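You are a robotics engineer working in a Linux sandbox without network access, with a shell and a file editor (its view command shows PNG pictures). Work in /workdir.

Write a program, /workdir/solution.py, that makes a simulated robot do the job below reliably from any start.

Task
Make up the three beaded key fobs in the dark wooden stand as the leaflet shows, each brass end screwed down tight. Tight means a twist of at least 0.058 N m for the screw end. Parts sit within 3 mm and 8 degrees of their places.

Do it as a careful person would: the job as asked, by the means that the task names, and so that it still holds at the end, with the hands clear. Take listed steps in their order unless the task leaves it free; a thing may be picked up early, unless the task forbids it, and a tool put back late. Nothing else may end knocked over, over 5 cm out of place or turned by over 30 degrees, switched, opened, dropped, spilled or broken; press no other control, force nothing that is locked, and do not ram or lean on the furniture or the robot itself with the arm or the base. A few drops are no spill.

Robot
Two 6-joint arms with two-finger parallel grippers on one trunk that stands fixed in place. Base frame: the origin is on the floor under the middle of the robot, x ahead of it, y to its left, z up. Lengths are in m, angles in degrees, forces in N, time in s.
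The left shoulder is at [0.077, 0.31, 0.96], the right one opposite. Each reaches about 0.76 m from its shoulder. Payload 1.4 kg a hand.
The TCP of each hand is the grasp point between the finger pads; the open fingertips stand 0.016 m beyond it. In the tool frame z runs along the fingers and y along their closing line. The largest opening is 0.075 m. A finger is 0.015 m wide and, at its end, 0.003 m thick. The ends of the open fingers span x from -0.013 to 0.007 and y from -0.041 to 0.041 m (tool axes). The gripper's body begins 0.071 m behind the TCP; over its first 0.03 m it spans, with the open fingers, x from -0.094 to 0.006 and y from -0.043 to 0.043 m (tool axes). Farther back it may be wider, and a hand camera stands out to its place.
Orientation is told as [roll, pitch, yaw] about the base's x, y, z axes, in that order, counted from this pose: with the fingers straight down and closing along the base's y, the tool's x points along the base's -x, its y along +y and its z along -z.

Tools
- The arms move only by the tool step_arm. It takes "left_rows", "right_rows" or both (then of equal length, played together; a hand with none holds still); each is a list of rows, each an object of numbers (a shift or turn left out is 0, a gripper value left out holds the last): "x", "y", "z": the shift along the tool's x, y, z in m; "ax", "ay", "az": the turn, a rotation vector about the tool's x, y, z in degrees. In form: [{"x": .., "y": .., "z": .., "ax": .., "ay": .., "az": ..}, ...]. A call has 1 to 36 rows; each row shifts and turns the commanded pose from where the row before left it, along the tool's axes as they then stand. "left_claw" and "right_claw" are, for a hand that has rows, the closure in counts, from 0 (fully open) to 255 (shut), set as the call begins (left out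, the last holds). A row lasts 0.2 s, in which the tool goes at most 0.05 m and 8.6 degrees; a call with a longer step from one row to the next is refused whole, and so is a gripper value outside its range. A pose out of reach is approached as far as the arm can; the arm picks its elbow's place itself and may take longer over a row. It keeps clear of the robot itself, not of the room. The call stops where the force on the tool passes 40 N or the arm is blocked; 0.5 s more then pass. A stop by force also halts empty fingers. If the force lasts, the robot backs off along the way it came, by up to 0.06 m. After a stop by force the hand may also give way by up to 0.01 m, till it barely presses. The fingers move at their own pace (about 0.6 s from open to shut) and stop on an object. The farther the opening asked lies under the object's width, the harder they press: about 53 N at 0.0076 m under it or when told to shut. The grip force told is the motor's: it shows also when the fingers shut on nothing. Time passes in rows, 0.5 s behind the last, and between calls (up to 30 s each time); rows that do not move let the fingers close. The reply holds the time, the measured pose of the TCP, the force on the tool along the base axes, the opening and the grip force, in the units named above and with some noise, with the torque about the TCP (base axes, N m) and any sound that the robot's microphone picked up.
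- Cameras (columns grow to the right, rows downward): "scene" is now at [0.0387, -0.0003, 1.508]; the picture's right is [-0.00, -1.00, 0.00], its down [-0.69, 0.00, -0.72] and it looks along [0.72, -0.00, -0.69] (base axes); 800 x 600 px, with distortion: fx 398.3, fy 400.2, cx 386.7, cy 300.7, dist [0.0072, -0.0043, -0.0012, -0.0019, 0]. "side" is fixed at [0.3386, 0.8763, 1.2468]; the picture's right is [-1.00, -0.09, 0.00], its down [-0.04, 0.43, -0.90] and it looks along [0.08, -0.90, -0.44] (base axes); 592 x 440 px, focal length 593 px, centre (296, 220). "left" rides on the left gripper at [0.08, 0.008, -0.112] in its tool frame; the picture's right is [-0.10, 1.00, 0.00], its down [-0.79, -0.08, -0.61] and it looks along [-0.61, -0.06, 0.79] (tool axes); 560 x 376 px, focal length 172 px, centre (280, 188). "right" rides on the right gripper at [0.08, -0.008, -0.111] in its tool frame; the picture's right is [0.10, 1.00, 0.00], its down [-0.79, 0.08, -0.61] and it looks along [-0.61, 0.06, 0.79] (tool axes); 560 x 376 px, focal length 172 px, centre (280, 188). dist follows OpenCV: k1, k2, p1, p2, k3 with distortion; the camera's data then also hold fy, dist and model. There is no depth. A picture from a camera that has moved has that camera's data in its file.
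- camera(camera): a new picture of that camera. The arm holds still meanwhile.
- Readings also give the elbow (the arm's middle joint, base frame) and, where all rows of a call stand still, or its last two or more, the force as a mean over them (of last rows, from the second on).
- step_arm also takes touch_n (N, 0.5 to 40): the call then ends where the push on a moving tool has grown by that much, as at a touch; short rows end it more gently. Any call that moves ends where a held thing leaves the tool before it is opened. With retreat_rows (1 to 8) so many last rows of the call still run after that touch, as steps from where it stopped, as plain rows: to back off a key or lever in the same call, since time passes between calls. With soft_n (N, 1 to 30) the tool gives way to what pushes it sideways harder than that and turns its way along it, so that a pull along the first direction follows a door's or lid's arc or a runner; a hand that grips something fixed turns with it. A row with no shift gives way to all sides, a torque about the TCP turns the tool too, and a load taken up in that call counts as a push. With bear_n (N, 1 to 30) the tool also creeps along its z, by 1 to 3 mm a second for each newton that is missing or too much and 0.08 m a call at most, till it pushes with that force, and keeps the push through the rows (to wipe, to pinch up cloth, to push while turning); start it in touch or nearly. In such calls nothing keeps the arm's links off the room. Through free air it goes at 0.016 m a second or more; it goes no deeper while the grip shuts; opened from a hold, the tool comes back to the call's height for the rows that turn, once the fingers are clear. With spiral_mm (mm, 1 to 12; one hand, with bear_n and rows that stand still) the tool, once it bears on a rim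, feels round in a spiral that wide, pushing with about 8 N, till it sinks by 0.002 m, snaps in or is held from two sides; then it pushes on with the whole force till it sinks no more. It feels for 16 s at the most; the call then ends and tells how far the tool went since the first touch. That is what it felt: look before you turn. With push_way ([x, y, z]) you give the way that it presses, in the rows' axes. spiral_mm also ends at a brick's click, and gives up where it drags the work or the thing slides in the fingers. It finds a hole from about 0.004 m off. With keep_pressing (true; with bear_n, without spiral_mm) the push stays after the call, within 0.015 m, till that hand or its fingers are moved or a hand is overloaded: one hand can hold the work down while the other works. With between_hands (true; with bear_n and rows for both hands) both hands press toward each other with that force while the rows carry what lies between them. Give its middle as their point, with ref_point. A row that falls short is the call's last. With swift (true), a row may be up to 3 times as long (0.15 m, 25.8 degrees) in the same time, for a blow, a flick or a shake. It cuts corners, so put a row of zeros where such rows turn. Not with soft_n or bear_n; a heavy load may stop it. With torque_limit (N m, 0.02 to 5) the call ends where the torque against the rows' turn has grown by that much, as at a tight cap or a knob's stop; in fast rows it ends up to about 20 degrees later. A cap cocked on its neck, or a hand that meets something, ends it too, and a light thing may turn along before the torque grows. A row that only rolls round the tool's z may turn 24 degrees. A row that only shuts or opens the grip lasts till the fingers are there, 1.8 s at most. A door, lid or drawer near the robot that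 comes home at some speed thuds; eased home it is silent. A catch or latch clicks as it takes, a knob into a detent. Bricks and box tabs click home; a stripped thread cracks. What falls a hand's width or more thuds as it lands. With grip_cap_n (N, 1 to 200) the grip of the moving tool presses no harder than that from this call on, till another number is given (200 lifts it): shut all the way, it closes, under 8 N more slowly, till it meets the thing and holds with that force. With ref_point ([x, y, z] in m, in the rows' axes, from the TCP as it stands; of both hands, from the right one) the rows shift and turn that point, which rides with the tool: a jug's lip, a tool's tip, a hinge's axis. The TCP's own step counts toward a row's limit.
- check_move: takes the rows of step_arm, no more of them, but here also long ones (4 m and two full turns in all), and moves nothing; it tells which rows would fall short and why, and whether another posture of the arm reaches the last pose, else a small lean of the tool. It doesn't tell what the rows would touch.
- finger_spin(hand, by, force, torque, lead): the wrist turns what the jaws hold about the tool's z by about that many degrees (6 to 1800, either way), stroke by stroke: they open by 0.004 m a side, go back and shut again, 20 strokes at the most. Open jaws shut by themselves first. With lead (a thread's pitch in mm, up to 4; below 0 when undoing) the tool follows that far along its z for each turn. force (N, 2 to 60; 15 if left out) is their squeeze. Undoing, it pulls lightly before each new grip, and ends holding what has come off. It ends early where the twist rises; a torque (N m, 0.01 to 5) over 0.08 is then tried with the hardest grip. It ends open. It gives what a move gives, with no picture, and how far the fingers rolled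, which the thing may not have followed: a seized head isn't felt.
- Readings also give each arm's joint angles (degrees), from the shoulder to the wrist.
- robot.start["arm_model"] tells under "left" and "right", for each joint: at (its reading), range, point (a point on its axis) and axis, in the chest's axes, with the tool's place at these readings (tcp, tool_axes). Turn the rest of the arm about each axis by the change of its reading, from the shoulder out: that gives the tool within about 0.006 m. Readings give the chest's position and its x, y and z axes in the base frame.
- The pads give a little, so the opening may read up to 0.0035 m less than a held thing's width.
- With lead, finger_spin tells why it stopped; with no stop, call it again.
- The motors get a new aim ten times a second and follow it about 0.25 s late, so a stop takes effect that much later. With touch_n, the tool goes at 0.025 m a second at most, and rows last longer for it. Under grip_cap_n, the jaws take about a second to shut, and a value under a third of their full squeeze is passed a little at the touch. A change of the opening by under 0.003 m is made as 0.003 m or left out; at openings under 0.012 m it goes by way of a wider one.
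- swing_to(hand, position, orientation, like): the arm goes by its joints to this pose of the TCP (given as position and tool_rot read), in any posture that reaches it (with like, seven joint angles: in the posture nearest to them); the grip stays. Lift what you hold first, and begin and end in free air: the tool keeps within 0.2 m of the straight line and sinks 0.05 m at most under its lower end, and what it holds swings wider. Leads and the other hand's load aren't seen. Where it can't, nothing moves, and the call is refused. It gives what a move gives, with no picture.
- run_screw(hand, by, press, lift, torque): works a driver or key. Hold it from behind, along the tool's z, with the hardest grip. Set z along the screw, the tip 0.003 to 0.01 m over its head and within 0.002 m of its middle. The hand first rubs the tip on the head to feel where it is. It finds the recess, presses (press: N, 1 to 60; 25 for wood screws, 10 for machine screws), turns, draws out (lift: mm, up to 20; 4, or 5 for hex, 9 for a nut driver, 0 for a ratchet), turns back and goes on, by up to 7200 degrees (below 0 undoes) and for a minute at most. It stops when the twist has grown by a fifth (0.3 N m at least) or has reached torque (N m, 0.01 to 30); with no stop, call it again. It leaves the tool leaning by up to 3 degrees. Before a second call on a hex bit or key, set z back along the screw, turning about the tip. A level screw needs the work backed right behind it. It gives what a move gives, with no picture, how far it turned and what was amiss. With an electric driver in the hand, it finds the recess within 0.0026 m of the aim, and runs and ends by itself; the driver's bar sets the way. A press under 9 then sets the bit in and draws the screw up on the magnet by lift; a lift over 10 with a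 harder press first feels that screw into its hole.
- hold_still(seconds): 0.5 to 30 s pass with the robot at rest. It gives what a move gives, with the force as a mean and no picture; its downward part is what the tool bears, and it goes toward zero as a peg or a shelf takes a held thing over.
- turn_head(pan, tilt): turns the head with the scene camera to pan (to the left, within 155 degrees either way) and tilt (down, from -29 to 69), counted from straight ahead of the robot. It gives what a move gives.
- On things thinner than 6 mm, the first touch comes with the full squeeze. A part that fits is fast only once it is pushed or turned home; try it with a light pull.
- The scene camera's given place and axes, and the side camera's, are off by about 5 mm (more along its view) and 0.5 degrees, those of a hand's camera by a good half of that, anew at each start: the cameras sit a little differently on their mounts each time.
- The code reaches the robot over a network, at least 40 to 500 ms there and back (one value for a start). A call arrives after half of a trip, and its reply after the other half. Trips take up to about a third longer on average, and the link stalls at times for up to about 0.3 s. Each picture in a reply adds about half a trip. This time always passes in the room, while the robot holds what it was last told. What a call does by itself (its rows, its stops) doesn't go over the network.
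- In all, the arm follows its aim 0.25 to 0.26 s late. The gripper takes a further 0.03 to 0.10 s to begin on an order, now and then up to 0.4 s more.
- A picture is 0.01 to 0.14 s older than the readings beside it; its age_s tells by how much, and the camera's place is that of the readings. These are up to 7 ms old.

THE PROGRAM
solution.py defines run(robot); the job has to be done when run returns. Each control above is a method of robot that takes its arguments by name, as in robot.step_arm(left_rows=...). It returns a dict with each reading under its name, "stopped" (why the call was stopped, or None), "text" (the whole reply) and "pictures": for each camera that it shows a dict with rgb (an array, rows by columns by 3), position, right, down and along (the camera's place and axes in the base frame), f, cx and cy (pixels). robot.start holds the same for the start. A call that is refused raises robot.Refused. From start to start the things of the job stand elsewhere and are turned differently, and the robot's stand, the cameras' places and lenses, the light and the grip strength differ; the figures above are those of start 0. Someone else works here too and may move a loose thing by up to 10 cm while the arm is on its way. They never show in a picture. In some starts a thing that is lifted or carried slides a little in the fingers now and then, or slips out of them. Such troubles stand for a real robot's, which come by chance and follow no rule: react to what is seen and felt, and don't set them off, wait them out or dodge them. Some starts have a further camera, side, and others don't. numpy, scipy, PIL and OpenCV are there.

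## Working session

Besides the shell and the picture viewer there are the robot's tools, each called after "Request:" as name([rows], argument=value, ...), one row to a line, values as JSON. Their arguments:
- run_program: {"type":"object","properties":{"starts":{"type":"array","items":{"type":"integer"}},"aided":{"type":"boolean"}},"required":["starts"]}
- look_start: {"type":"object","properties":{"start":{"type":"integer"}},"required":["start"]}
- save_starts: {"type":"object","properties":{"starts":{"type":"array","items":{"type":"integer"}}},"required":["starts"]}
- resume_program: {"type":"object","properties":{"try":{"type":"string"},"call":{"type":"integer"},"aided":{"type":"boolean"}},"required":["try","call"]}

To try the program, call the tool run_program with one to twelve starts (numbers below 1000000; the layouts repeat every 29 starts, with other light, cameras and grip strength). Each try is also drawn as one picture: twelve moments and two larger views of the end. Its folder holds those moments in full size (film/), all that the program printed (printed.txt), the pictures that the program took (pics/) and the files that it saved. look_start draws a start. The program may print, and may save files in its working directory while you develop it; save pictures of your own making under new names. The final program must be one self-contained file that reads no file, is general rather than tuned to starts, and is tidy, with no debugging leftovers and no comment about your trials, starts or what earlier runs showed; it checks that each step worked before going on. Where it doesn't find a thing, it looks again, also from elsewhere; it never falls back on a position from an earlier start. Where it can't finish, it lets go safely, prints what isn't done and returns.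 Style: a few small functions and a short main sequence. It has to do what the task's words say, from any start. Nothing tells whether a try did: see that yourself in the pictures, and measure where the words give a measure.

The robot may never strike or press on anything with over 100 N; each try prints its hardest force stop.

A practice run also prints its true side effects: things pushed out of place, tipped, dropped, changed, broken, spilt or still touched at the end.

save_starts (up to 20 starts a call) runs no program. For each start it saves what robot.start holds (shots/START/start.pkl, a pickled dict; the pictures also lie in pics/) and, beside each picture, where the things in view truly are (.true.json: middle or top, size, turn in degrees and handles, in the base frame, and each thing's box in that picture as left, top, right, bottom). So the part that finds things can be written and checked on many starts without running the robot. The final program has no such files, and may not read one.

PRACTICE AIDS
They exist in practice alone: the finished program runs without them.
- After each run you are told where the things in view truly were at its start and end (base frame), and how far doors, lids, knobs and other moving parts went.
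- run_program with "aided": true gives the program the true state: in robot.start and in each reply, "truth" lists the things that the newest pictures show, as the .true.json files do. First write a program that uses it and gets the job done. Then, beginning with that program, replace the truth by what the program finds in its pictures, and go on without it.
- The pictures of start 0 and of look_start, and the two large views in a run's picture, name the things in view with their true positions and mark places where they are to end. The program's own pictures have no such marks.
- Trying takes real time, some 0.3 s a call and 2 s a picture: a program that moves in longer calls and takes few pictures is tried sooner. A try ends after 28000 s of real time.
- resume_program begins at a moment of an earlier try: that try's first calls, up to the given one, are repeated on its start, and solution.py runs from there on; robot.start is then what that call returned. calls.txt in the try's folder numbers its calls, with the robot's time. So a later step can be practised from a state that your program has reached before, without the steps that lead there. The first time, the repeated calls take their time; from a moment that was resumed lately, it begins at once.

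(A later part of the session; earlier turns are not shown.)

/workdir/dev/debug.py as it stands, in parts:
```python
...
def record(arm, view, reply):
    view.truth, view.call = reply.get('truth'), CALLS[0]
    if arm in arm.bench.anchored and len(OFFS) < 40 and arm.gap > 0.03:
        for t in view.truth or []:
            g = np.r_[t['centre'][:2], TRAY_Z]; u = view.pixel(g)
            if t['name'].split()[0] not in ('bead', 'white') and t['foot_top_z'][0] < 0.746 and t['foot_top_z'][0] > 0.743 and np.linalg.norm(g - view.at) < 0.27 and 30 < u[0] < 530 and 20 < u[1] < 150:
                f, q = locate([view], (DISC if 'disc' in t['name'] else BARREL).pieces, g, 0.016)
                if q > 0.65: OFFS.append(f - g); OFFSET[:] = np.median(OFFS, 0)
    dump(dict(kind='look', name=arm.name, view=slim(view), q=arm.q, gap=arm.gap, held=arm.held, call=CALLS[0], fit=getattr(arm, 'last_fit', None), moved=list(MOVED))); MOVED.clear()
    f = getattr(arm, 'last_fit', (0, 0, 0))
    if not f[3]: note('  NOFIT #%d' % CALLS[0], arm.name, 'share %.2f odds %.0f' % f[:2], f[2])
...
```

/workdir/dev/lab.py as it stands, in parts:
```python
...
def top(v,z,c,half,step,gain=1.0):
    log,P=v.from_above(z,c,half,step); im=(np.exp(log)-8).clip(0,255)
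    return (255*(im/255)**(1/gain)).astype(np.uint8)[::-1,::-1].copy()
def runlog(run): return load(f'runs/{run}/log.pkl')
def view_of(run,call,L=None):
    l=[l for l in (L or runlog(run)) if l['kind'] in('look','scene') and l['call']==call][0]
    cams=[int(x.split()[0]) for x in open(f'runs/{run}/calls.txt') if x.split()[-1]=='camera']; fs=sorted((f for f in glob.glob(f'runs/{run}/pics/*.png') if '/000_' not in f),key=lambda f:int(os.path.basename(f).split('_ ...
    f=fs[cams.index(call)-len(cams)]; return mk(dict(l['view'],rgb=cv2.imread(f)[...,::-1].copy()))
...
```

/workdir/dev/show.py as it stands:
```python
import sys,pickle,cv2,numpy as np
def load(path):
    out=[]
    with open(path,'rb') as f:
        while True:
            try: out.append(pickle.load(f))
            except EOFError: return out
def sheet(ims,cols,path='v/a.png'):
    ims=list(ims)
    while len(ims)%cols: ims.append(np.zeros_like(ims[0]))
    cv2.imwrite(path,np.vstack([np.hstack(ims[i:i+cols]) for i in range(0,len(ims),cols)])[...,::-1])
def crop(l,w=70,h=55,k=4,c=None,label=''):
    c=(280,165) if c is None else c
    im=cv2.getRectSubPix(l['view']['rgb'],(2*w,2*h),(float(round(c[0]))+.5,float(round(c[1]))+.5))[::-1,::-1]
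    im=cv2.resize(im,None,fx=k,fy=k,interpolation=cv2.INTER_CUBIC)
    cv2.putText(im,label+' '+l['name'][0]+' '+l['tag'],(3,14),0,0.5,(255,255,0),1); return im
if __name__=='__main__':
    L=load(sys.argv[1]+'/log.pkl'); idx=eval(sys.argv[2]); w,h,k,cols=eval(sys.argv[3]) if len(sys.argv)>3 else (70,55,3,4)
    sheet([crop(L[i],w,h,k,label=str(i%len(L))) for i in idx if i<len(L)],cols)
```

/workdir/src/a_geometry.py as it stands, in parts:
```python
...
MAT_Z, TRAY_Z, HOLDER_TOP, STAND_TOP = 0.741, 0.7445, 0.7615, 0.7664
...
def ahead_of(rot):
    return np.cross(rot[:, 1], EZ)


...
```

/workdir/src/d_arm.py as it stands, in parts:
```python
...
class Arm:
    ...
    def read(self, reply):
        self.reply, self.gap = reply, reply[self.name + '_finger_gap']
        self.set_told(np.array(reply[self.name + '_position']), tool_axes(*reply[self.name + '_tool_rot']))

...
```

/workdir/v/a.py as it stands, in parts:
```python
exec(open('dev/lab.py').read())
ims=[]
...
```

Request:
run_program(starts=[1,2,3,4,5,6], aided=true)

```text
start 1: the program ran to its end; ended at 1374 s after 1182 calls; force stops 0; side effects: none; picture: runs/036_start1/film.png
truly, at the start (base frame, m): bead bar middle [0.505, -0.128, 0.789], turned -64.0 degrees; bead bar middle [0.527, -0.173, 0.789], turned -64.0 degrees; bead bar middle [0.55, -0.218, 0.789], turned -64.0 degrees; black disc bead middle [0.611, 0.14, 0.749], turned 76.0 degrees; orange barrel bead middle [0.488, -0.444, 0.751], turned 115.0 degrees; white disc bead middle [0.555, -0.463, 0.749], turned 115.0 degrees; orange barrel bead middle [0.511, -0.488, 0.751], turned 115.0 degrees; black disc bead middle [0.564, 0.148, 0.749], turned 76.0 degrees; blue barrel bead middle [0.532, -0.426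, 0.751], turned 115.0 degrees; white barrel bead middle [0.598, 0.09, 0.751], turned 76.0 degrees; red barrel bead middle [0.553, 0.103, 0.751], turned 76.0 degrees; blue barrel bead middle [0.621, -0.378, 0.751], turned 115.0 degrees; green barrel bead middle [0.502, 0.111, 0.751], turned 76.0 degrees; yellow barrel bead middle [0.639, -0.427, 0.751], turned 115.0 degrees; brown barrel bead middle [0.661, 0.129, 0.751], turned 76.0 degrees; green barrel bead middle [0.574, -0.402, 0.751], turned 115.0 degrees
truly, at the end (base frame, m): bead bar middle [0.65, -0.065, 0.793], turned -90.0 degrees; bead bar middle [0.65, -0.139, 0.793], turned -90.0 degrees; bead bar middle [0.65, -0.214, 0.793], turned -90.0 degrees; black disc bead middle [0.65, -0.065, 0.826], turned 45.0 degrees; orange barrel bead middle [0.65, -0.064, 0.813], turned 157.0 degrees; white disc bead middle [0.651, -0.065, 0.801], turned 157.0 degrees; orange barrel bead middle [0.65, -0.065, 0.788], turned 169.0 degrees; black disc bead middle [0.65, -0.066, 0.776], turned 50.0 degrees; blue barrel bead middle [0.651, -0.139, 0.778], turned 133.0 degrees; white barrel bead middle [0.65, -0.14, 0.793], turned 65.0 degrees; red barrel bead middle [0.65, -0.139, 0.808], turned -13.0 degrees; blue barrel bead middle [0.65, -0.14, 0.823], turned 47.0 degrees; green barrel bead middle [0.65, -0.214, 0.823], turned 40.0 degrees; yellow barrel bead middle [0.651, -0.214, 0.793], turned 165.0 degrees; brown barrel bead middle [0.65, -0.214, 0.808], turned 25.0 degrees; green barrel bead middle [0.651, -0.214, 0.778], turned 132.0 degrees
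bead 2 of fob 2: that is no white barrel bead
bead 2 of fob 2: the fingers met something
bead 4 of fob 2: the fingers met something
bead 4 of fob 2: the arm was stopped
stacks [6, 5, 5]

start 2: the program ran to its end; ended at 836 s after 691 calls; force stops 0; side effects: none; picture: runs/036_start2/film.png
truly, at the start (base frame, m): bead bar middle [0.455, 0.033, 0.789], turned -89.0 degrees; bead bar middle [0.456, -0.017, 0.789], turned -89.0 degrees; bead bar middle [0.458, -0.067, 0.789], turned -89.0 degrees; black disc bead middle [0.568, 0.224, 0.749], turned 77.0 degrees; orange barrel bead middle [0.465, -0.265, 0.751], turned 77.0 degrees; white disc bead middle [0.505, -0.322, 0.749], turned 77.0 degrees; orange barrel bead middle [0.455, -0.314, 0.751], turned 77.0 degrees; black disc bead middle [0.521, 0.231, 0.749], turned 77.0 degrees; blue barrel bead middle [0.51, -0.278, 0.751], turned 77.0 degrees; white barrel bead middle [0.556, 0.174, 0.751], turned 77.0 degrees; red barrel bead middle [0.511, 0.186, 0.751], turned 77.0 degrees; blue barrel bead middle [0.61, -0.296, 0.751], turned 77.0 degrees; green barrel bead middle [0.459, 0.194, 0.751], turned 77.0 degrees; yellow barrel bead middle [0.594, -0.345, 0.751], turned 77.0 degrees; brown barrel bead middle [0.618, 0.215, 0.751], turned 77.0 degrees; green barrel bead middle [0.558, -0.285, 0.751], turned 77.0 degrees
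truly, at the end (base frame, m): bead bar middle [0.6, -0.165, 0.793], turned -91.0 degrees; bead bar middle [0.6, -0.09, 0.793], turned -90.0 degrees; bead bar middle [0.6, -0.015, 0.793], turned -90.0 degrees; black disc bead middle [0.601, -0.015, 0.776], turned 35.0 degrees; orange barrel bead middle [0.553, -0.27, 0.751], turned 34.0 degrees; white disc bead middle [0.508, -0.324, 0.749], turned 76.0 degrees; orange barrel bead middle [0.601, -0.014, 0.788], turned 108.0 degrees; black disc bead middle [0.477, 0.214, 0.749], turned 119.0 degrees; blue barrel bead middle [0.514, -0.349, 0.751], turned 22.0 degrees; white barrel bead middle [0.6, -0.09, 0.793], turned 30.0 degrees; red barrel bead middle [0.511, 0.186, 0.751], turned 77.0 degrees; blue barrel bead middle [0.601, -0.09, 0.778], turned 90.0 degrees; green barrel bead middle [0.6, -0.165, 0.778], turned 42.0 degrees; yellow barrel bead middle [0.632, -0.288, 0.751], turned 99.0 degrees; brown barrel bead middle [0.619, 0.215, 0.751], turned 77.0 degrees; green barrel bead middle [0.562, -0.288, 0.751], turned 76.0 degrees
bead 2 of fob 3: the fingers met something
bead 2 of fob 3: that is no yellow barrel bead
bead 2 of fob 3: the fingers met something
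bead 2 of fob 3: that is no yellow barrel bead
bead 2 of fob 3: that is no yellow barrel bead
bead 2 of fob 3: that is no yellow barrel bead
GIVE UP bead 2 of fob 3 keeps going wrong
stacks [3, 3, 2]

start 3: the program ran to its end; ended at 1192 s after 978 calls; force stops 0; side effects: none; picture: runs/036_start3/film.png
truly, at the start (base frame, m): bead bar middle [0.502, 0.095, 0.789], turned -93.0 degrees; bead bar middle [0.5, 0.045, 0.789], turned -93.0 degrees; bead bar middle [0.498, -0.005, 0.789], turned -93.0 degrees; black disc bead middle [0.552, 0.315, 0.749], turned 78.0 degrees; orange barrel bead middle [0.442, -0.23, 0.751], turned 73.0 degrees; white disc bead middle [0.478, -0.288, 0.749], turned 73.0 degrees; orange barrel bead middle [0.429, -0.278, 0.751], turned 73.0 degrees; black disc bead middle [0.505, 0.322, 0.749], turned 78.0 degrees; blue barrel bead middle [0.486, -0.246, 0.751], turned 73.0 degrees; white barrel bead middle [0.541, 0.265, 0.751], turned 78.0 degrees; red barrel bead middle [0.496, 0.276, 0.751], turned 78.0 degrees; blue barrel bead middle [0.585, -0.269, 0.751], turned 73.0 degrees; green barrel bead middle [0.444, 0.283, 0.751], turned 78.0 degrees; yellow barrel bead middle [0.566, -0.317, 0.751], turned 73.0 degrees; brown barrel bead middle [0.603, 0.307, 0.751], turned 78.0 degrees; green barrel bead middle [0.533, -0.255, 0.751], turned 73.0 degrees
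truly, at the end (base frame, m): bead bar middle [0.6, 0.085, 0.793], turned -90.0 degrees; bead bar middle [0.6, 0.01, 0.793], turned -90.0 degrees; bead bar middle [0.6, -0.064, 0.793], turned -90.0 degrees; black disc bead middle [0.603, 0.285, 0.749], turned 36.0 degrees; orange barrel bead middle [0.432, -0.269, 0.751], turned 63.0 degrees; white disc bead middle [0.601, 0.085, 0.801], turned 127.0 degrees; orange barrel bead middle [0.601, 0.085, 0.788], turned 121.0 degrees; black disc bead middle [0.6, 0.085, 0.776], turned 48.0 degrees; blue barrel bead middle [0.6, 0.009, 0.778], turned 67.0 degrees; white barrel bead middle [0.601, 0.01, 0.793], turned 54.0 degrees; red barrel bead middle [0.601, 0.009, 0.808], turned 49.0 degrees; blue barrel bead middle [0.568, -0.301, 0.751], turned 63.0 degrees; green barrel bead middle [0.444, 0.283, 0.751], turned 78.0 degrees; yellow barrel bead middle [0.601, -0.064, 0.793], turned 108.0 degrees; brown barrel bead middle [0.6, -0.065, 0.808], turned -18.0 degrees; green barrel bead middle [0.6, -0.064, 0.778], turned 91.0 degrees
bead 2 of fob 1: the fingers met something
bead 2 of fob 2: that is no white barrel bead
bead 2 of fob 3: that is no yellow barrel bead
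bead 4 of fob 1: the fingers met something
bead 4 of fob 1: the fingers met something
bead 4 of fob 1: the fingers met something
bead 4 of fob 1: the fingers met something
bead 4 of fob 1: the fingers met something
bead 4 of fob 1: the fingers met something
GIVE UP bead 4 of fob 1 keeps going wrong
stacks [4, 4, 4]

start 4: the program ran to its end; ended at 803 s after 784 calls; force stops 0; side effects: none; picture: runs/036_start4/film.png
truly, at the start (base frame, m): bead bar middle [0.508, 0.083, 0.789], turned -89.0 degrees; bead bar middle [0.51, 0.033, 0.789], turned -89.0 degrees; bead bar middle [0.511, -0.017, 0.789], turned -89.0 degrees; black disc bead middle [0.574, 0.238, 0.749], turned 85.0 degrees; orange barrel bead middle [0.443, -0.336, 0.751], turned 117.0 degrees; white disc bead middle [0.511, -0.352, 0.749], turned 117.0 degrees; orange barrel bead middle [0.468, -0.379, 0.751], turned 117.0 degrees; black disc bead middle [0.527, 0.239, 0.749], turned 85.0 degrees; blue barrel bead middle [0.487, -0.316, 0.751], turned 117.0 degrees; white barrel bead middle [0.569, 0.187, 0.751], turned 85.0 degrees; red barrel bead middle [0.522, 0.193, 0.751], turned 85.0 degrees; blue barrel bead middle [0.573, -0.264, 0.751], turned 117.0 degrees; green barrel bead middle [0.471, 0.194, 0.751], turned 85.0 degrees; yellow barrel bead middle [0.593, -0.312, 0.751], turned 117.0 degrees; brown barrel bead middle [0.625, 0.235, 0.751], turned 85.0 degrees; green barrel bead middle [0.527, -0.29, 0.751], turned 117.0 degrees
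truly, at the end (base frame, m): bead bar middle [0.6, 0.035, 0.793], turned -90.0 degrees; bead bar middle [0.6, -0.115, 0.793], turned -90.0 degrees; bead bar middle [0.6, -0.04, 0.793], turned -89.0 degrees; black disc bead middle [0.514, 0.257, 0.749], turned 73.0 degrees; orange barrel bead middle [0.601, 0.035, 0.788], turned -169.0 degrees; white disc bead middle [0.6, 0.036, 0.801], turned 160.0 degrees; orange barrel bead middle [0.447, -0.362, 0.751], turned 81.0 degrees; black disc bead middle [0.6, 0.035, 0.776], turned 90.0 degrees; blue barrel bead middle [0.526, -0.37, 0.751], turned 94.0 degrees; white barrel bead middle [0.6, -0.04, 0.793], turned 67.0 degrees; red barrel bead middle [0.59, 0.17, 0.751], turned 74.0 degrees; blue barrel bead middle [0.6, -0.039, 0.778], turned 125.0 degrees; green barrel bead middle [0.478, 0.193, 0.751], turned 86.0 degrees; yellow barrel bead middle [0.6, -0.115, 0.793], turned 136.0 degrees; brown barrel bead middle [0.631, 0.238, 0.751], turned 86.0 degrees; green barrel bead middle [0.6, -0.115, 0.778], turned 136.0 degrees
bead 3 of fob 2: the fingers met something
bead 3 of fob 2: the fingers met something
bead 3 of fob 2: that is no red barrel bead
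bead 3 of fob 2: that is no red barrel bead
bead 3 of fob 2: the fingers met something
bead 3 of fob 2: that is no red barrel bead
GIVE UP bead 3 of fob 2 keeps going wrong
stacks [4, 3, 3]

start 5: the program ran to its end; ended at 674 s after 616 calls; force stops 0; side effects: none; picture: runs/036_start5/film.png
truly, at the start (base frame, m): bead bar middle [0.434, 0.002, 0.789], turned -95.0 degrees; bead bar middle [0.429, -0.048, 0.789], turned -95.0 degrees; bead bar middle [0.425, -0.098, 0.789], turned -95.0 degrees; black disc bead middle [0.542, 0.327, 0.749], turned 113.0 degrees; orange barrel bead middle [0.389, -0.279, 0.751], turned 111.0 degrees; white disc bead middle [0.454, -0.303, 0.749], turned 111.0 degrees; orange barrel bead middle [0.409, -0.325, 0.751], turned 111.0 degrees; black disc bead middle [0.499, 0.304, 0.749], turned 113.0 degrees; blue barrel bead middle [0.434, -0.265, 0.751], turned 111.0 degrees; white barrel bead middle [0.562, 0.279, 0.751], turned 113.0 degrees; red barrel bead middle [0.518, 0.262, 0.751], turned 113.0 degrees; blue barrel bead middle [0.525, -0.222, 0.751], turned 111.0 degrees; green barrel bead middle [0.472, 0.238, 0.751], turned 113.0 degrees; yellow barrel bead middle [0.54, -0.272, 0.751], turned 111.0 degrees; brown barrel bead middle [0.588, 0.349, 0.751], turned 113.0 degrees; green barrel bead middle [0.476, -0.243, 0.751], turned 111.0 degrees
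truly, at the end (base frame, m): bead bar middle [0.55, 0.085, 0.793], turned -90.0 degrees; bead bar middle [0.55, 0.01, 0.793], turned -88.0 degrees; bead bar middle [0.55, -0.064, 0.793], turned -90.0 degrees; black disc bead middle [0.542, 0.327, 0.749], turned 113.0 degrees; orange barrel bead middle [0.389, -0.279, 0.751], turned 111.0 degrees; white disc bead middle [0.412, -0.251, 0.749], turned 117.0 degrees; orange barrel bead middle [0.55, 0.086, 0.788], turned 148.0 degrees; black disc bead middle [0.55, 0.085, 0.776], turned 90.0 degrees; blue barrel bead middle [0.434, -0.265, 0.751], turned 111.0 degrees; white barrel bead middle [0.538, 0.257, 0.751], turned 107.0 degrees; red barrel bead middle [0.518, 0.262, 0.751], turned 113.0 degrees; blue barrel bead middle [0.55, 0.01, 0.778], turned 130.0 degrees; green barrel bead middle [0.367, -0.274, 0.751], turned 71.0 degrees; yellow barrel bead middle [0.435, -0.323, 0.751], turned 106.0 degrees; brown barrel bead middle [0.588, 0.349, 0.751], turned 113.0 degrees; green barrel bead middle [0.55, -0.064, 0.778], turned 129.0 degrees
bead 2 of fob 2: that is no white barrel bead
bead 2 of fob 2: that is no white barrel bead
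bead 2 of fob 2: that is no white barrel bead
bead 2 of fob 2: that is no white barrel bead
bead 2 of fob 2: that is no white barrel bead
bead 2 of fob 2: that is no white barrel bead
GIVE UP bead 2 of fob 2 keeps going wrong
stacks [3, 2, 2]

start 6: the program ran to its end; ended at 1015 s after 907 calls; force stops 0; side effects: none; picture: runs/036_start6/film.png
truly, at the start (base frame, m): bead bar middle [0.536, -0.062, 0.789], turned -87.0 degrees; bead bar middle [0.538, -0.112, 0.789], turned -87.0 degrees; bead bar middle [0.541, -0.162, 0.789], turned -87.0 degrees; black disc bead middle [0.525, 0.275, 0.749], turned 102.0 degrees; orange barrel bead middle [0.476, -0.288, 0.751], turned 70.0 degrees; white disc bead middle [0.509, -0.349, 0.749], turned 70.0 degrees; orange barrel bead middle [0.461, -0.336, 0.751], turned 70.0 degrees; black disc bead middle [0.479, 0.262, 0.749], turned 102.0 degrees; blue barrel bead middle [0.52, -0.307, 0.751], turned 70.0 degrees; white barrel bead middle [0.536, 0.225, 0.751], turned 102.0 degrees; red barrel bead middle [0.49, 0.217, 0.751], turned 102.0 degrees; blue barrel bead middle [0.617, -0.335, 0.751], turned 70.0 degrees; green barrel bead middle [0.44, 0.202, 0.751], turned 102.0 degrees; yellow barrel bead middle [0.595, -0.382, 0.751], turned 70.0 degrees; brown barrel bead middle [0.575, 0.289, 0.751], turned 102.0 degrees; green barrel bead middle [0.566, -0.318, 0.751], turned 70.0 degrees
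truly, at the end (base frame, m): bead bar middle [0.6, 0.035, 0.793], turned -90.0 degrees; bead bar middle [0.6, -0.115, 0.793], turned -90.0 degrees; bead bar middle [0.6, -0.04, 0.793], turned -90.0 degrees; black disc bead middle [0.6, 0.035, 0.776], turned 49.0 degrees; orange barrel bead middle [0.668, 0.06, 0.748], turned 89.0 degrees; white disc bead middle [0.601, 0.034, 0.801], turned 107.0 degrees; orange barrel bead middle [0.6, 0.035, 0.788], turned 108.0 degrees; black disc bead middle [0.452, 0.224, 0.749], turned 133.0 degrees; blue barrel bead middle [0.601, -0.039, 0.778], turned 89.0 degrees; white barrel bead middle [0.601, -0.04, 0.793], turned 108.0 degrees; red barrel bead middle [0.6, -0.039, 0.808], turned 49.0 degrees; blue barrel bead middle [0.624, -0.343, 0.751], turned 74.0 degrees; green barrel bead middle [0.6, -0.115, 0.778], turned 68.0 degrees; yellow barrel bead middle [0.6, -0.114, 0.793], turned 106.0 degrees; brown barrel bead middle [0.601, -0.115, 0.808], turned 40.0 degrees; green barrel bead middle [0.571, -0.33, 0.751], turned 74.0 degrees
bead 2 of fob 2: no barrel is where it was seen
bead 4 of fob 1: the fingers met something
bead 4 of fob 1: the fingers met something
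bead 4 of fob 1: the bead does not show on its bar
bead 4 of fob 1: no orange barrel bead is to be seen
bead 4 of fob 1: no orange barrel bead is to be seen
bead 4 of fob 1: no orange barrel bead is to be seen
GIVE UP bead 4 of fob 1 keeps going wrong
stacks [4, 4, 4]
```

```bash
cd /workdir; for s in 1 2 3 4 5 6; do echo "#### $s"; grep -E "PAIR|CLOSE" runs/036_start$s/notes.txt | cut -c1-120; done; for s in 2 3; do echo "#### $s"; grep -B9 TROUBLE runs/036_start$s/notes.txt | cut -c1-260 | head -48; done
```

```text
#### 1
PAIR red barrel bead next to white barrel bead 22.8597 117.2814
PAIR blue barrel bead next to white disc bead 27.6155 67.987
PAIR orange barrel bead next to orange barrel bead 22.9999 318.0254
PAIR blue barrel bead next to yellow barrel bead 22.6045 276.6599
PAIR brown barrel bead next to black disc bead 24.7211 329.0779
CLOSE black disc bead | brown barrel bead 25 0 0
CLOSE orange barrel bead | orange barrel bead 24 0 0
CLOSE white disc bead | blue barrel bead 28 0 0
CLOSE white barrel bead | red barrel bead 21 0 0
CLOSE blue barrel bead | yellow barrel bead 27 0 0
#### 2
PAIR white barrel bead next to red barrel bead 26.7519 22.0313
PAIR blue barrel bead next to white disc bead 24.76 283.5527
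PAIR yellow barrel bead next to blue barrel bead 23.4446 37.0016
PAIR black disc bead next to green barrel bead 23.7721 48.7493
PAIR orange barrel bead next to green barrel bead 21.5515 118.0412
CLOSE orange barrel bead | green barrel bead 20 0 0
CLOSE white disc bead | blue barrel bead 26 0 0
CLOSE black disc bead | green barrel bead 27 0 0
CLOSE white barrel bead | red barrel bead 28 0 0
CLOSE blue barrel bead | yellow barrel bead 22 0 0
#### 3
PAIR blue barrel bead next to white disc bead 24.8889 105.6788
PAIR red barrel bead next to white barrel bead 24.8632 16.3966
PAIR blue barrel bead next to yellow barrel bead 22.2442 164.2365
PAIR black disc bead next to brown barrel bead 24.2067 285.5249
PAIR orange barrel bead next to orange barrel bead 23.9681 204.5057
CLOSE black disc bead | brown barrel bead 25 0 0
CLOSE orange barrel bead | orange barrel bead 23 0 0
CLOSE white disc bead | blue barrel bead 27 0 0
CLOSE white barrel bead | red barrel bead 24 0 0
CLOSE blue barrel bead | yellow barrel bead 21 0 0
#### 4
PAIR blue barrel bead next to white disc bead 24.39 310.1552
PAIR red barrel bead next to white barrel bead 22.8413 308.3003
PAIR black disc bead next to black disc bead 25.1158 137.9709
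PAIR blue barrel bead next to yellow barrel bead 23.9906 171.5177
PAIR orange barrel bead next to orange barrel bead 26.8879 280.7767
CLOSE black disc bead | black disc bead 25 0 0
CLOSE orange barrel bead | orange barrel bead 26 0 0
CLOSE white disc bead | blue barrel bead 23 0 0
CLOSE white barrel bead | red barrel bead 24 0 0
CLOSE blue barrel bead | yellow barrel bead 24 0 0
#### 5
PAIR white barrel bead next to red barrel bead 22.2422 346.6477
PAIR white disc bead next to blue barrel bead 26.9721 148.6913
PAIR green barrel bead next to blue barrel bead 24.4942 188.0999
PAIR yellow barrel bead next to orange barrel bead 26.0057 3.1331
PAIR green barrel bead next to orange barrel bead 23.6645 166.0701
CLOSE orange barrel bead | green barrel bead 23 0 0
CLOSE white disc bead | blue barrel bead 26 0 0
CLOSE orange barrel bead | yellow barrel bead 26 0 0
CLOSE white barrel bead | red barrel bead 21 0 0
CLOSE blue barrel bead | green barrel bead 24 0 0
#### 6
PAIR blue barrel bead next to white disc bead 26.8061 25.1195
PAIR red barrel bead next to white barrel bead 25.1501 142.8498
PAIR yellow barrel bead next to blue barrel bead 25.7469 206.7512
PAIR black disc bead next to green barrel bead 25.5465 57.7874
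PAIR orange barrel bead next to green barrel bead 26.3484 101.6233
CLOSE orange barrel bead | green barrel bead 25 0 0
CLOSE white disc bead | blue barrel bead 25 0 0
CLOSE black disc bead | green barrel bead 25 0 0
CLOSE white barrel bead | red barrel bead 25 0 0
CLOSE blue barrel bead | yellow barrel bead 26 0 0
#### 2
release [-0.06 -0.25  5.3 ] 0.016
===== bead 2 of fob 3 t 696.9 655.7
call 592 offset [-4.35 -4.05  0.  ] 40
survey #596 holder (array([441.52, -21.26]), 1.2) yellow black blue red yellow purple brown yellow white orange
plan right cost 0.0 [ 622.  -284.5  744.5] headings -0 12 tilt 34 hold 0.0035 
  sight #599 barrel score 0.70 [ 1.7 -3.9  0. ] truth yellow [ 1.  -0.4  0.1] tilt 0
  sight #602 barrel score 0.72 [ 1.6 -4.2  0. ] truth yellow [ 1.  -0.7  0.1] tilt 0
colour yellow barrel [ 0.33 -1.2   0.5 ] yellow 0.8414179
   trace (0.7 -0.6 10.7|-0 1 -1) (-0.5 -1.2 6.3|0 2 1) (0.3 -1.2 5.4|-0 3 -1) (1.6 -0.9 3.6|-1 3 -2) (1.5 -0.8 3.3|-2 3 -4) (1.6 -0.8 3.1|-3 4 -6) (2.0 -0.8 3.3|-4 4 -9) (2.1 -0.4 3.3|-6 4 -11)
TROUBLE bead 2 of fob 3 the fingers met something
===== bead 2 of fob 3 t 729.4 730.7
call 615 offset [-4.35 -4.05  0.  ] 40
survey #617 holder (array([441.65, -21.24]), 1.5) yellow black white blue red yellow purple brown yellow orange
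plan left cost 2.2 [467.5 237.5 744.5] headings -36 -54 tilt 37 hold 0.0035 ('via', array([ 415. , -154. ,  741.5]))
  sight #622 barrel score 0.61 [-3.7  3.8  0. ] truth black [-8.9 31.4  0.1] tilt 0
  sight #625 barrel score 0.63 [-3.7  3.5  0. ] truth black [-8.9 31.   0.1] tilt 0
colour yellow barrel [ 0.18 -0.87  0.66] yellow 1.1809974
TROUBLE bead 2 of fob 3 that is no yellow barrel bead
===== bead 2 of fob 3 t 742.4 749.3
call 629 offset [-4.35 -4.05  0.  ] 40
survey #631 holder (array([443.03, -21.24]), 1.2) yellow black white blue red green purple brown yellow orange
plan right cost 0.0 [ 625.  -287.5  744.5] headings -0 12 tilt 34 hold 0.0035 
  sight #634 barrel score 0.74 [ 1.  -2.9  0. ] truth yellow [ 0.3 -0.4  0.1] tilt 0
  sight #637 barrel score 0.72 [ 1.1 -2.9  0. ] truth yellow [ 0.4 -0.4  0.1] tilt 0
colour yellow barrel [ 0.34 -1.2   0.57] yellow 0.84341764
   trace (-0.6 -0.9 8.6|1 1 0) (0.3 -1.4 6.9|0 2 -0) (-0.3 -0.6 4.0|1 2 -0) (1.2 -0.6 3.9|-1 2 -2) (1.7 -1.4 3.1|-2 3 -4) (1.9 -1.0 3.4|-3 4 -7) (1.8 -0.5 3.1|-4 4 -9) (3.0 -0.1 3.0|-6 4 -11)
TROUBLE bead 2 of fob 3 the fingers met something
===== bead 2 of fob 3 t 775.5 776.8
call 650 offset [-4.35 -4.05  0.  ] 40
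survey #652 holder (array([442.37, -19.85]), 1.2) yellow black white blue red orange green purple brown yellow
plan left cost 2.2 [467.5 237.5 744.5] headings -36 -54 tilt 37 hold 0.0035 ('via', array([ 395. , -174. ,  741.5]))
  sight #656 barrel score 0.62 [-3.9  3.7  0. ] truth black [-9.1 31.2  0.1] tilt 0
  sight #659 barrel score 0.61 [-3.7  3.7  0. ] truth black [-8.9 31.2  0.1] tilt 0
colour yellow barrel [ 0.18 -0.92  0.64] yellow 1.1812011
TROUBLE bead 2 of fob 3 that is no yellow barrel bead
===== bead 2 of fob 3 t 788.4 794.8
call 663 offset [-4.35 -4.05  0.  ] 40
survey #665 holder (array([442.33, -21.24]), 1.6) yellow black white blue red green purple brown yellow orange
plan left cost 0.1 [617.5 210.5 744.5] headings -12 -24 tilt 34 hold 0.0035 ('via', array([415. , 126. , 741.5]))
  sight #669 barrel score 0.80 [-3.5  0.5  0. ] truth brown [-0.7  0.   0.1] tilt 0
  sight #672 barrel score 0.87 [-3.3  0.4  0. ] truth brown [-0.5 -0.   0.1] tilt 0
colour yellow barrel [ 0.37 -0.33  0.25] brown 0.76407117
TROUBLE bead 2 of fob 3 that is no yellow barrel bead
===== bead 2 of fob 3 t 807.3 814.8
call 676 offset [-4.35 -4.05  0.  ] 40
survey #678 holder (array([442.18, -21.25]), 1.5) yellow black blue red green purple brown yellow white orange
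plan left cost 2.3 [475.  209.  744.5] headings -42 -24 tilt 25 hold 0.0035 ('via', array([415. , 126. , 741.5]))
  sight #682 barrel score 0.78 [-3.5  2.5  0. ] truth black [-1.1  1.5  0.1] tilt 0
#### 3
release [-0.    0.39  4.36] 0.0156
===== bead 2 of fob 1 t 585.5 497.6
call 499 offset [7.6  2.05 0.  ] 42
survey #503 holder (array([494.11,  47.27]), -2.1) orange orange green yellow white blue red yellow purple brown black white
plan right cost 0.0 [ 413.  -291.   744.5] headings -0 48 tilt 31 hold 0.0035 ('via', array([408. ,  92. , 741.5]))
  sight #506 barrel score 0.78 [3.9 5.9 0. ] truth orange [ 1.3 -0.1  0.1] tilt 0
  sight #508 barrel score 0.76 [3.7 6.  0. ] truth orange [ 1.1 -0.   0.1] tilt 0
colour orange barrel [ 1.08 -0.56  0.31] orange 0.82674015
   trace (-1.6 -0.7 7.9|1 1 1) (0.6 -0.7 6.2|0 1 -0) (0.4 -0.1 5.1|-0 1 -2) (2.3 -0.3 4.9|-2 1 -4) (4.3 -0.3 4.8|-5 2 -6) (4.5 0.1 4.5|-8 1 -8) (4.7 -0.0 4.3|-11 1 -11) (4.8 0.1 4.1|-13 1 -13)
TROUBLE bead 2 of fob 1 the fingers met something
--
   trace (-0.6 -0.4 11.3|0 0 -2) (-0.4 -0.7 6.5|1 1 -0) (-0.5 0.3 5.9|1 0 -2) (1.1 -0.1 6.2|-0 1 -5) (0.3 0.2 1.9|-0 0 -3) (0.5 0.0 0.4|-1 0 -4)
release [-0.06  0.62  4.44] 0.0156
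===== bead 2 of fob 2 t 662.1 701.6
call 586 offset [7.6  2.05 0.  ] 42
survey #590 holder (array([494.12,  47.3 ]), -2.2) orange green yellow white white blue red yellow purple brown black white
plan right cost 0.8 [ 489.5 -288.   744.5] headings -0 30 tilt 43 hold 0.0035 
  sight #593 barrel score 0.45 [-1.9  3.5  0. ] truth white [-3.  -0.5  0.1] tilt 0
  sight #598 barrel score 0.39 [-5.   3.8  0. ] truth white [-6.1 -0.2  0.1] tilt 0
colour white barrel [ 0.12 -0.13  1.06] white 1.3374344
TROUBLE bead 2 of fob 2 that is no white barrel bead
--
   trace (-0.3 -0.6 13.1|-0 0 -1) (-1.0 1.8 5.7|1 -1 4) (0.5 0.3 4.6|0 -1 3) (0.9 0.0 3.8|-1 -1 1) (-0.0 0.5 0.4|-0 -1 2)
release [ 0.46 -0.1   4.46] 0.016
===== bead 2 of fob 3 t 723.4 765.2
call 641 offset [7.6  2.05 0.  ] 42
survey #645 holder (array([494.19,  47.3 ]), -2.4) orange green yellow white blue red yellow purple brown black
plan left cost 2.5 [461.  333.  744.5] headings -6 -36 tilt 46 hold 0.0035 
  sight #648 barrel score 0.65 [-1.3  0.8  0. ] truth green [ 8.1 48.8  0.1] tilt 0
  sight #651 barrel score 0.55 [-1.7  0.9  0. ] truth green [ 7.7 48.9  0.1] tilt 0
colour yellow barrel [ 0.23 -1.18  0.67] yellow 1.3344613
TROUBLE bead 2 of fob 3 that is no yellow barrel bead
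--
release [ 0.05 -0.13  3.87] 0.0156
===== bead 4 of fob 1 t 880.0 1020.0
call 842 offset [7.6  2.05 0.  ] 42
survey #846 holder (array([494.21,  47.3 ]), -2.3) orange green yellow blue purple black black
plan right cost 0.0 [ 419.  -286.5  744.5] headings -0 48 tilt 31 hold 0.0035 ('via', array([408. ,  92. , 741.5]))
  sight #850 barrel score 0.80 [1.2 5.1 0. ] truth orange [ 0.6 -0.5  0.1] tilt 0
  sight #852 barrel score 0.81 [1.2 5.  0. ] truth orange [ 0.6 -0.5  0.1] tilt 0
colour orange barrel [ 1.05 -0.53  0.31] orange 0.7545219
   trace (-0.9 0.8 9.7|1 -1 -0) (-0.5 -0.2 6.2|1 0 1) (0.3 -0.2 4.9|0 0 -1) (0.8 -0.3 4.5|-0 0 -3) (4.4 0.1 4.9|-4 0 -5) (4.5 0.1 4.5|-7 0 -7) (4.5 -0.6 4.0|-9 1 -9) (4.7 -0.5 3.8|-12 1 -12)
TROUBLE bead 4 of fob 1 the fingers met something
===== bead 4 of fob 1 t 1052.7 1053.9
call 865 offset [7.6  2.05 0.  ] 42
survey #867 holder (array([494.15,  47.3 ]), -2.3) orange green yellow blue purple black
plan right cost 0.0 [ 423.5 -283.5  744.5] headings -0 48 tilt 31 hold 0.0035 ('via', array([408. ,  92. , 741.5]))
  sight #871 barrel score 0.82 [1.  4.4 0. ] truth orange [-0.1 -0.1  0.1] tilt 0
```

```bash
cd /workdir && cat > /tmp/m1.py <<'E'
exec(open('dev/lab.py').read())
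import re
ims=[]
for s in range(1,7):
    run='036_start%d'%s; L=runlog(run); lines=open(f'runs/{run}/notes.txt').read().splitlines(); seen=set()
    for i,l in enumerate(lines):
        if l.startswith('TROUBLE') and 'met something' in l:
            key=l[:24]
            if key in seen: continue
            seen.add(key)
            c=[int(re.search(r'#(\d+)',x).group(1)) for x in lines[i-6:i] if 'sight #' in x][-1]
            r=[r for r in L if r['kind']=='report' and r['call']==c][0]; v=view_of(run,c,L)
            im=top(v,TRAY_Z+0.004,r['foot'][:2],(0.04,0.04),0.00025,1.3); rot=v.tool[1]
            for sg in (1,-1):
                pts=np.array([rot[:,1]*sg*y+ahead_of(rot)*x for x,y in ((-.0075,.019),(.005,.019),(.005,.022),(-.0075,.022))])
                cv2.polylines(im,[np.round(160-pts[:,[1,0]]/0.00025).astype(np.int32)],True,(255,0,255),1)
            cv2.putText(im,'%d %s'%(s,l[8:24]),(3,14),0,0.45,(255,255,0),1); ims.append(im); print(s,l,lines[i-1][-60:])
sheet(ims,4)
E
python3 /tmp/m1.py
```

```text
1 TROUBLE bead 2 of fob 2 the fingers met something 6|-8 -1 -8) (1.3 0.6 7.7|-9 -2 -11) (1.8 0.9 7.0|-10 -2 -12)
1 TROUBLE bead 4 of fob 2 the fingers met something 3.6|-3 3 -9) (3.6 -0.7 3.1|-5 3 -11) (3.4 -1.0 3.5|-7 4 -14)
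2 TROUBLE bead 2 of fob 3 the fingers met something  3.1|-3 4 -6) (2.0 -0.8 3.3|-4 4 -9) (2.1 -0.4 3.3|-6 4 -11)
3 TROUBLE bead 2 of fob 1 the fingers met something .5|-8 1 -8) (4.7 -0.0 4.3|-11 1 -11) (4.8 0.1 4.1|-13 1 -13)
3 TROUBLE bead 4 of fob 1 the fingers met something 4.5|-7 0 -7) (4.5 -0.6 4.0|-9 1 -9) (4.7 -0.5 3.8|-12 1 -12)
4 TROUBLE bead 3 of fob 2 the fingers met something |-6 -3 -8) (3.8 0.1 3.0|-9 -3 -10) (3.8 -0.5 2.9|-11 -3 -12)
6 TROUBLE bead 4 of fob 1 the fingers met something 1|-5 -2 -7) (3.1 -0.1 4.0|-7 -2 -10) (3.1 0.0 3.7|-9 -2 -12)
```

View /workdir/v/a.png

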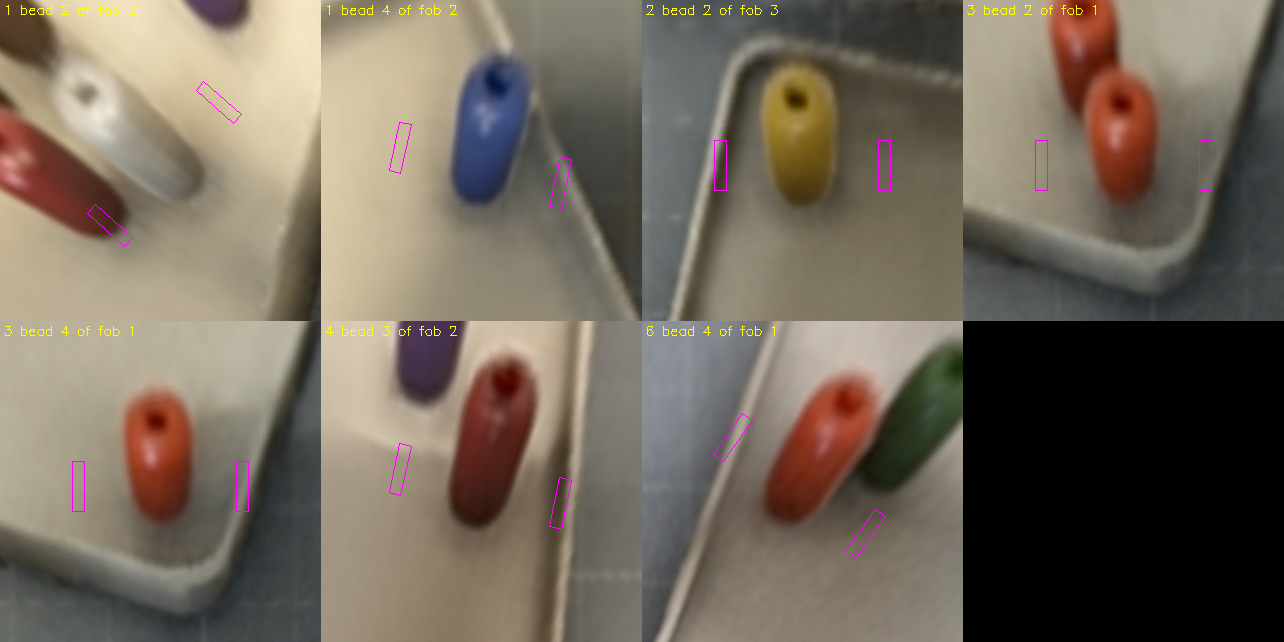

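```bash
cd /workdir && cat > /tmp/m2.py <<'E'
exec(open('dev/lab.py').read())
ims=[]
for d in sorted(glob.glob('runs/0[12]*_*')+glob.glob('runs/03[0-4]_*')):
    run=d[5:]
    try: L=runlog(run)
    except Exception: continue
    sc=[l for l in L if l.get('kind')=='scene' and l.get('truth')]
    if len(sc)<3: continue
    T0=[t for t in sc[0]['truth']]; seen=[]
    for l in sc[1:]:
        for t in l['truth']:
            if 'barrel' not in t['name'] and 'disc' not in t['name']: continue
            c=np.array(t['centre'])
            if c[2]>0.756 or min(np.linalg.norm(c-u['centre']) for u in T0)<0.012 or any(np.linalg.norm(c-x)<0.012 for x in seen): continue
            seen.append(c)
            try: v=view_of(run,l['call'],L)
            except Exception as e: print(run,'no pic'); continue
            im=top(v,0.751,c[:2],(0.055,0.055),0.0005)
            cv2.circle(im,(110,110),3,(255,0,255),-1); cv2.putText(im,'%s %s z%.0f t%s'%(run.replace('_start',':'),t['name'].split()[0],t['foot_top_z'][0]*1000,t['tilt']),(3,14),0,0.4,(255,255,0),1); ims.append(im)
print(len(ims)); sheet(ims[:48],8)
E
python3 /tmp/m2.py 2>&1 | tail -5
```

```text
63
```

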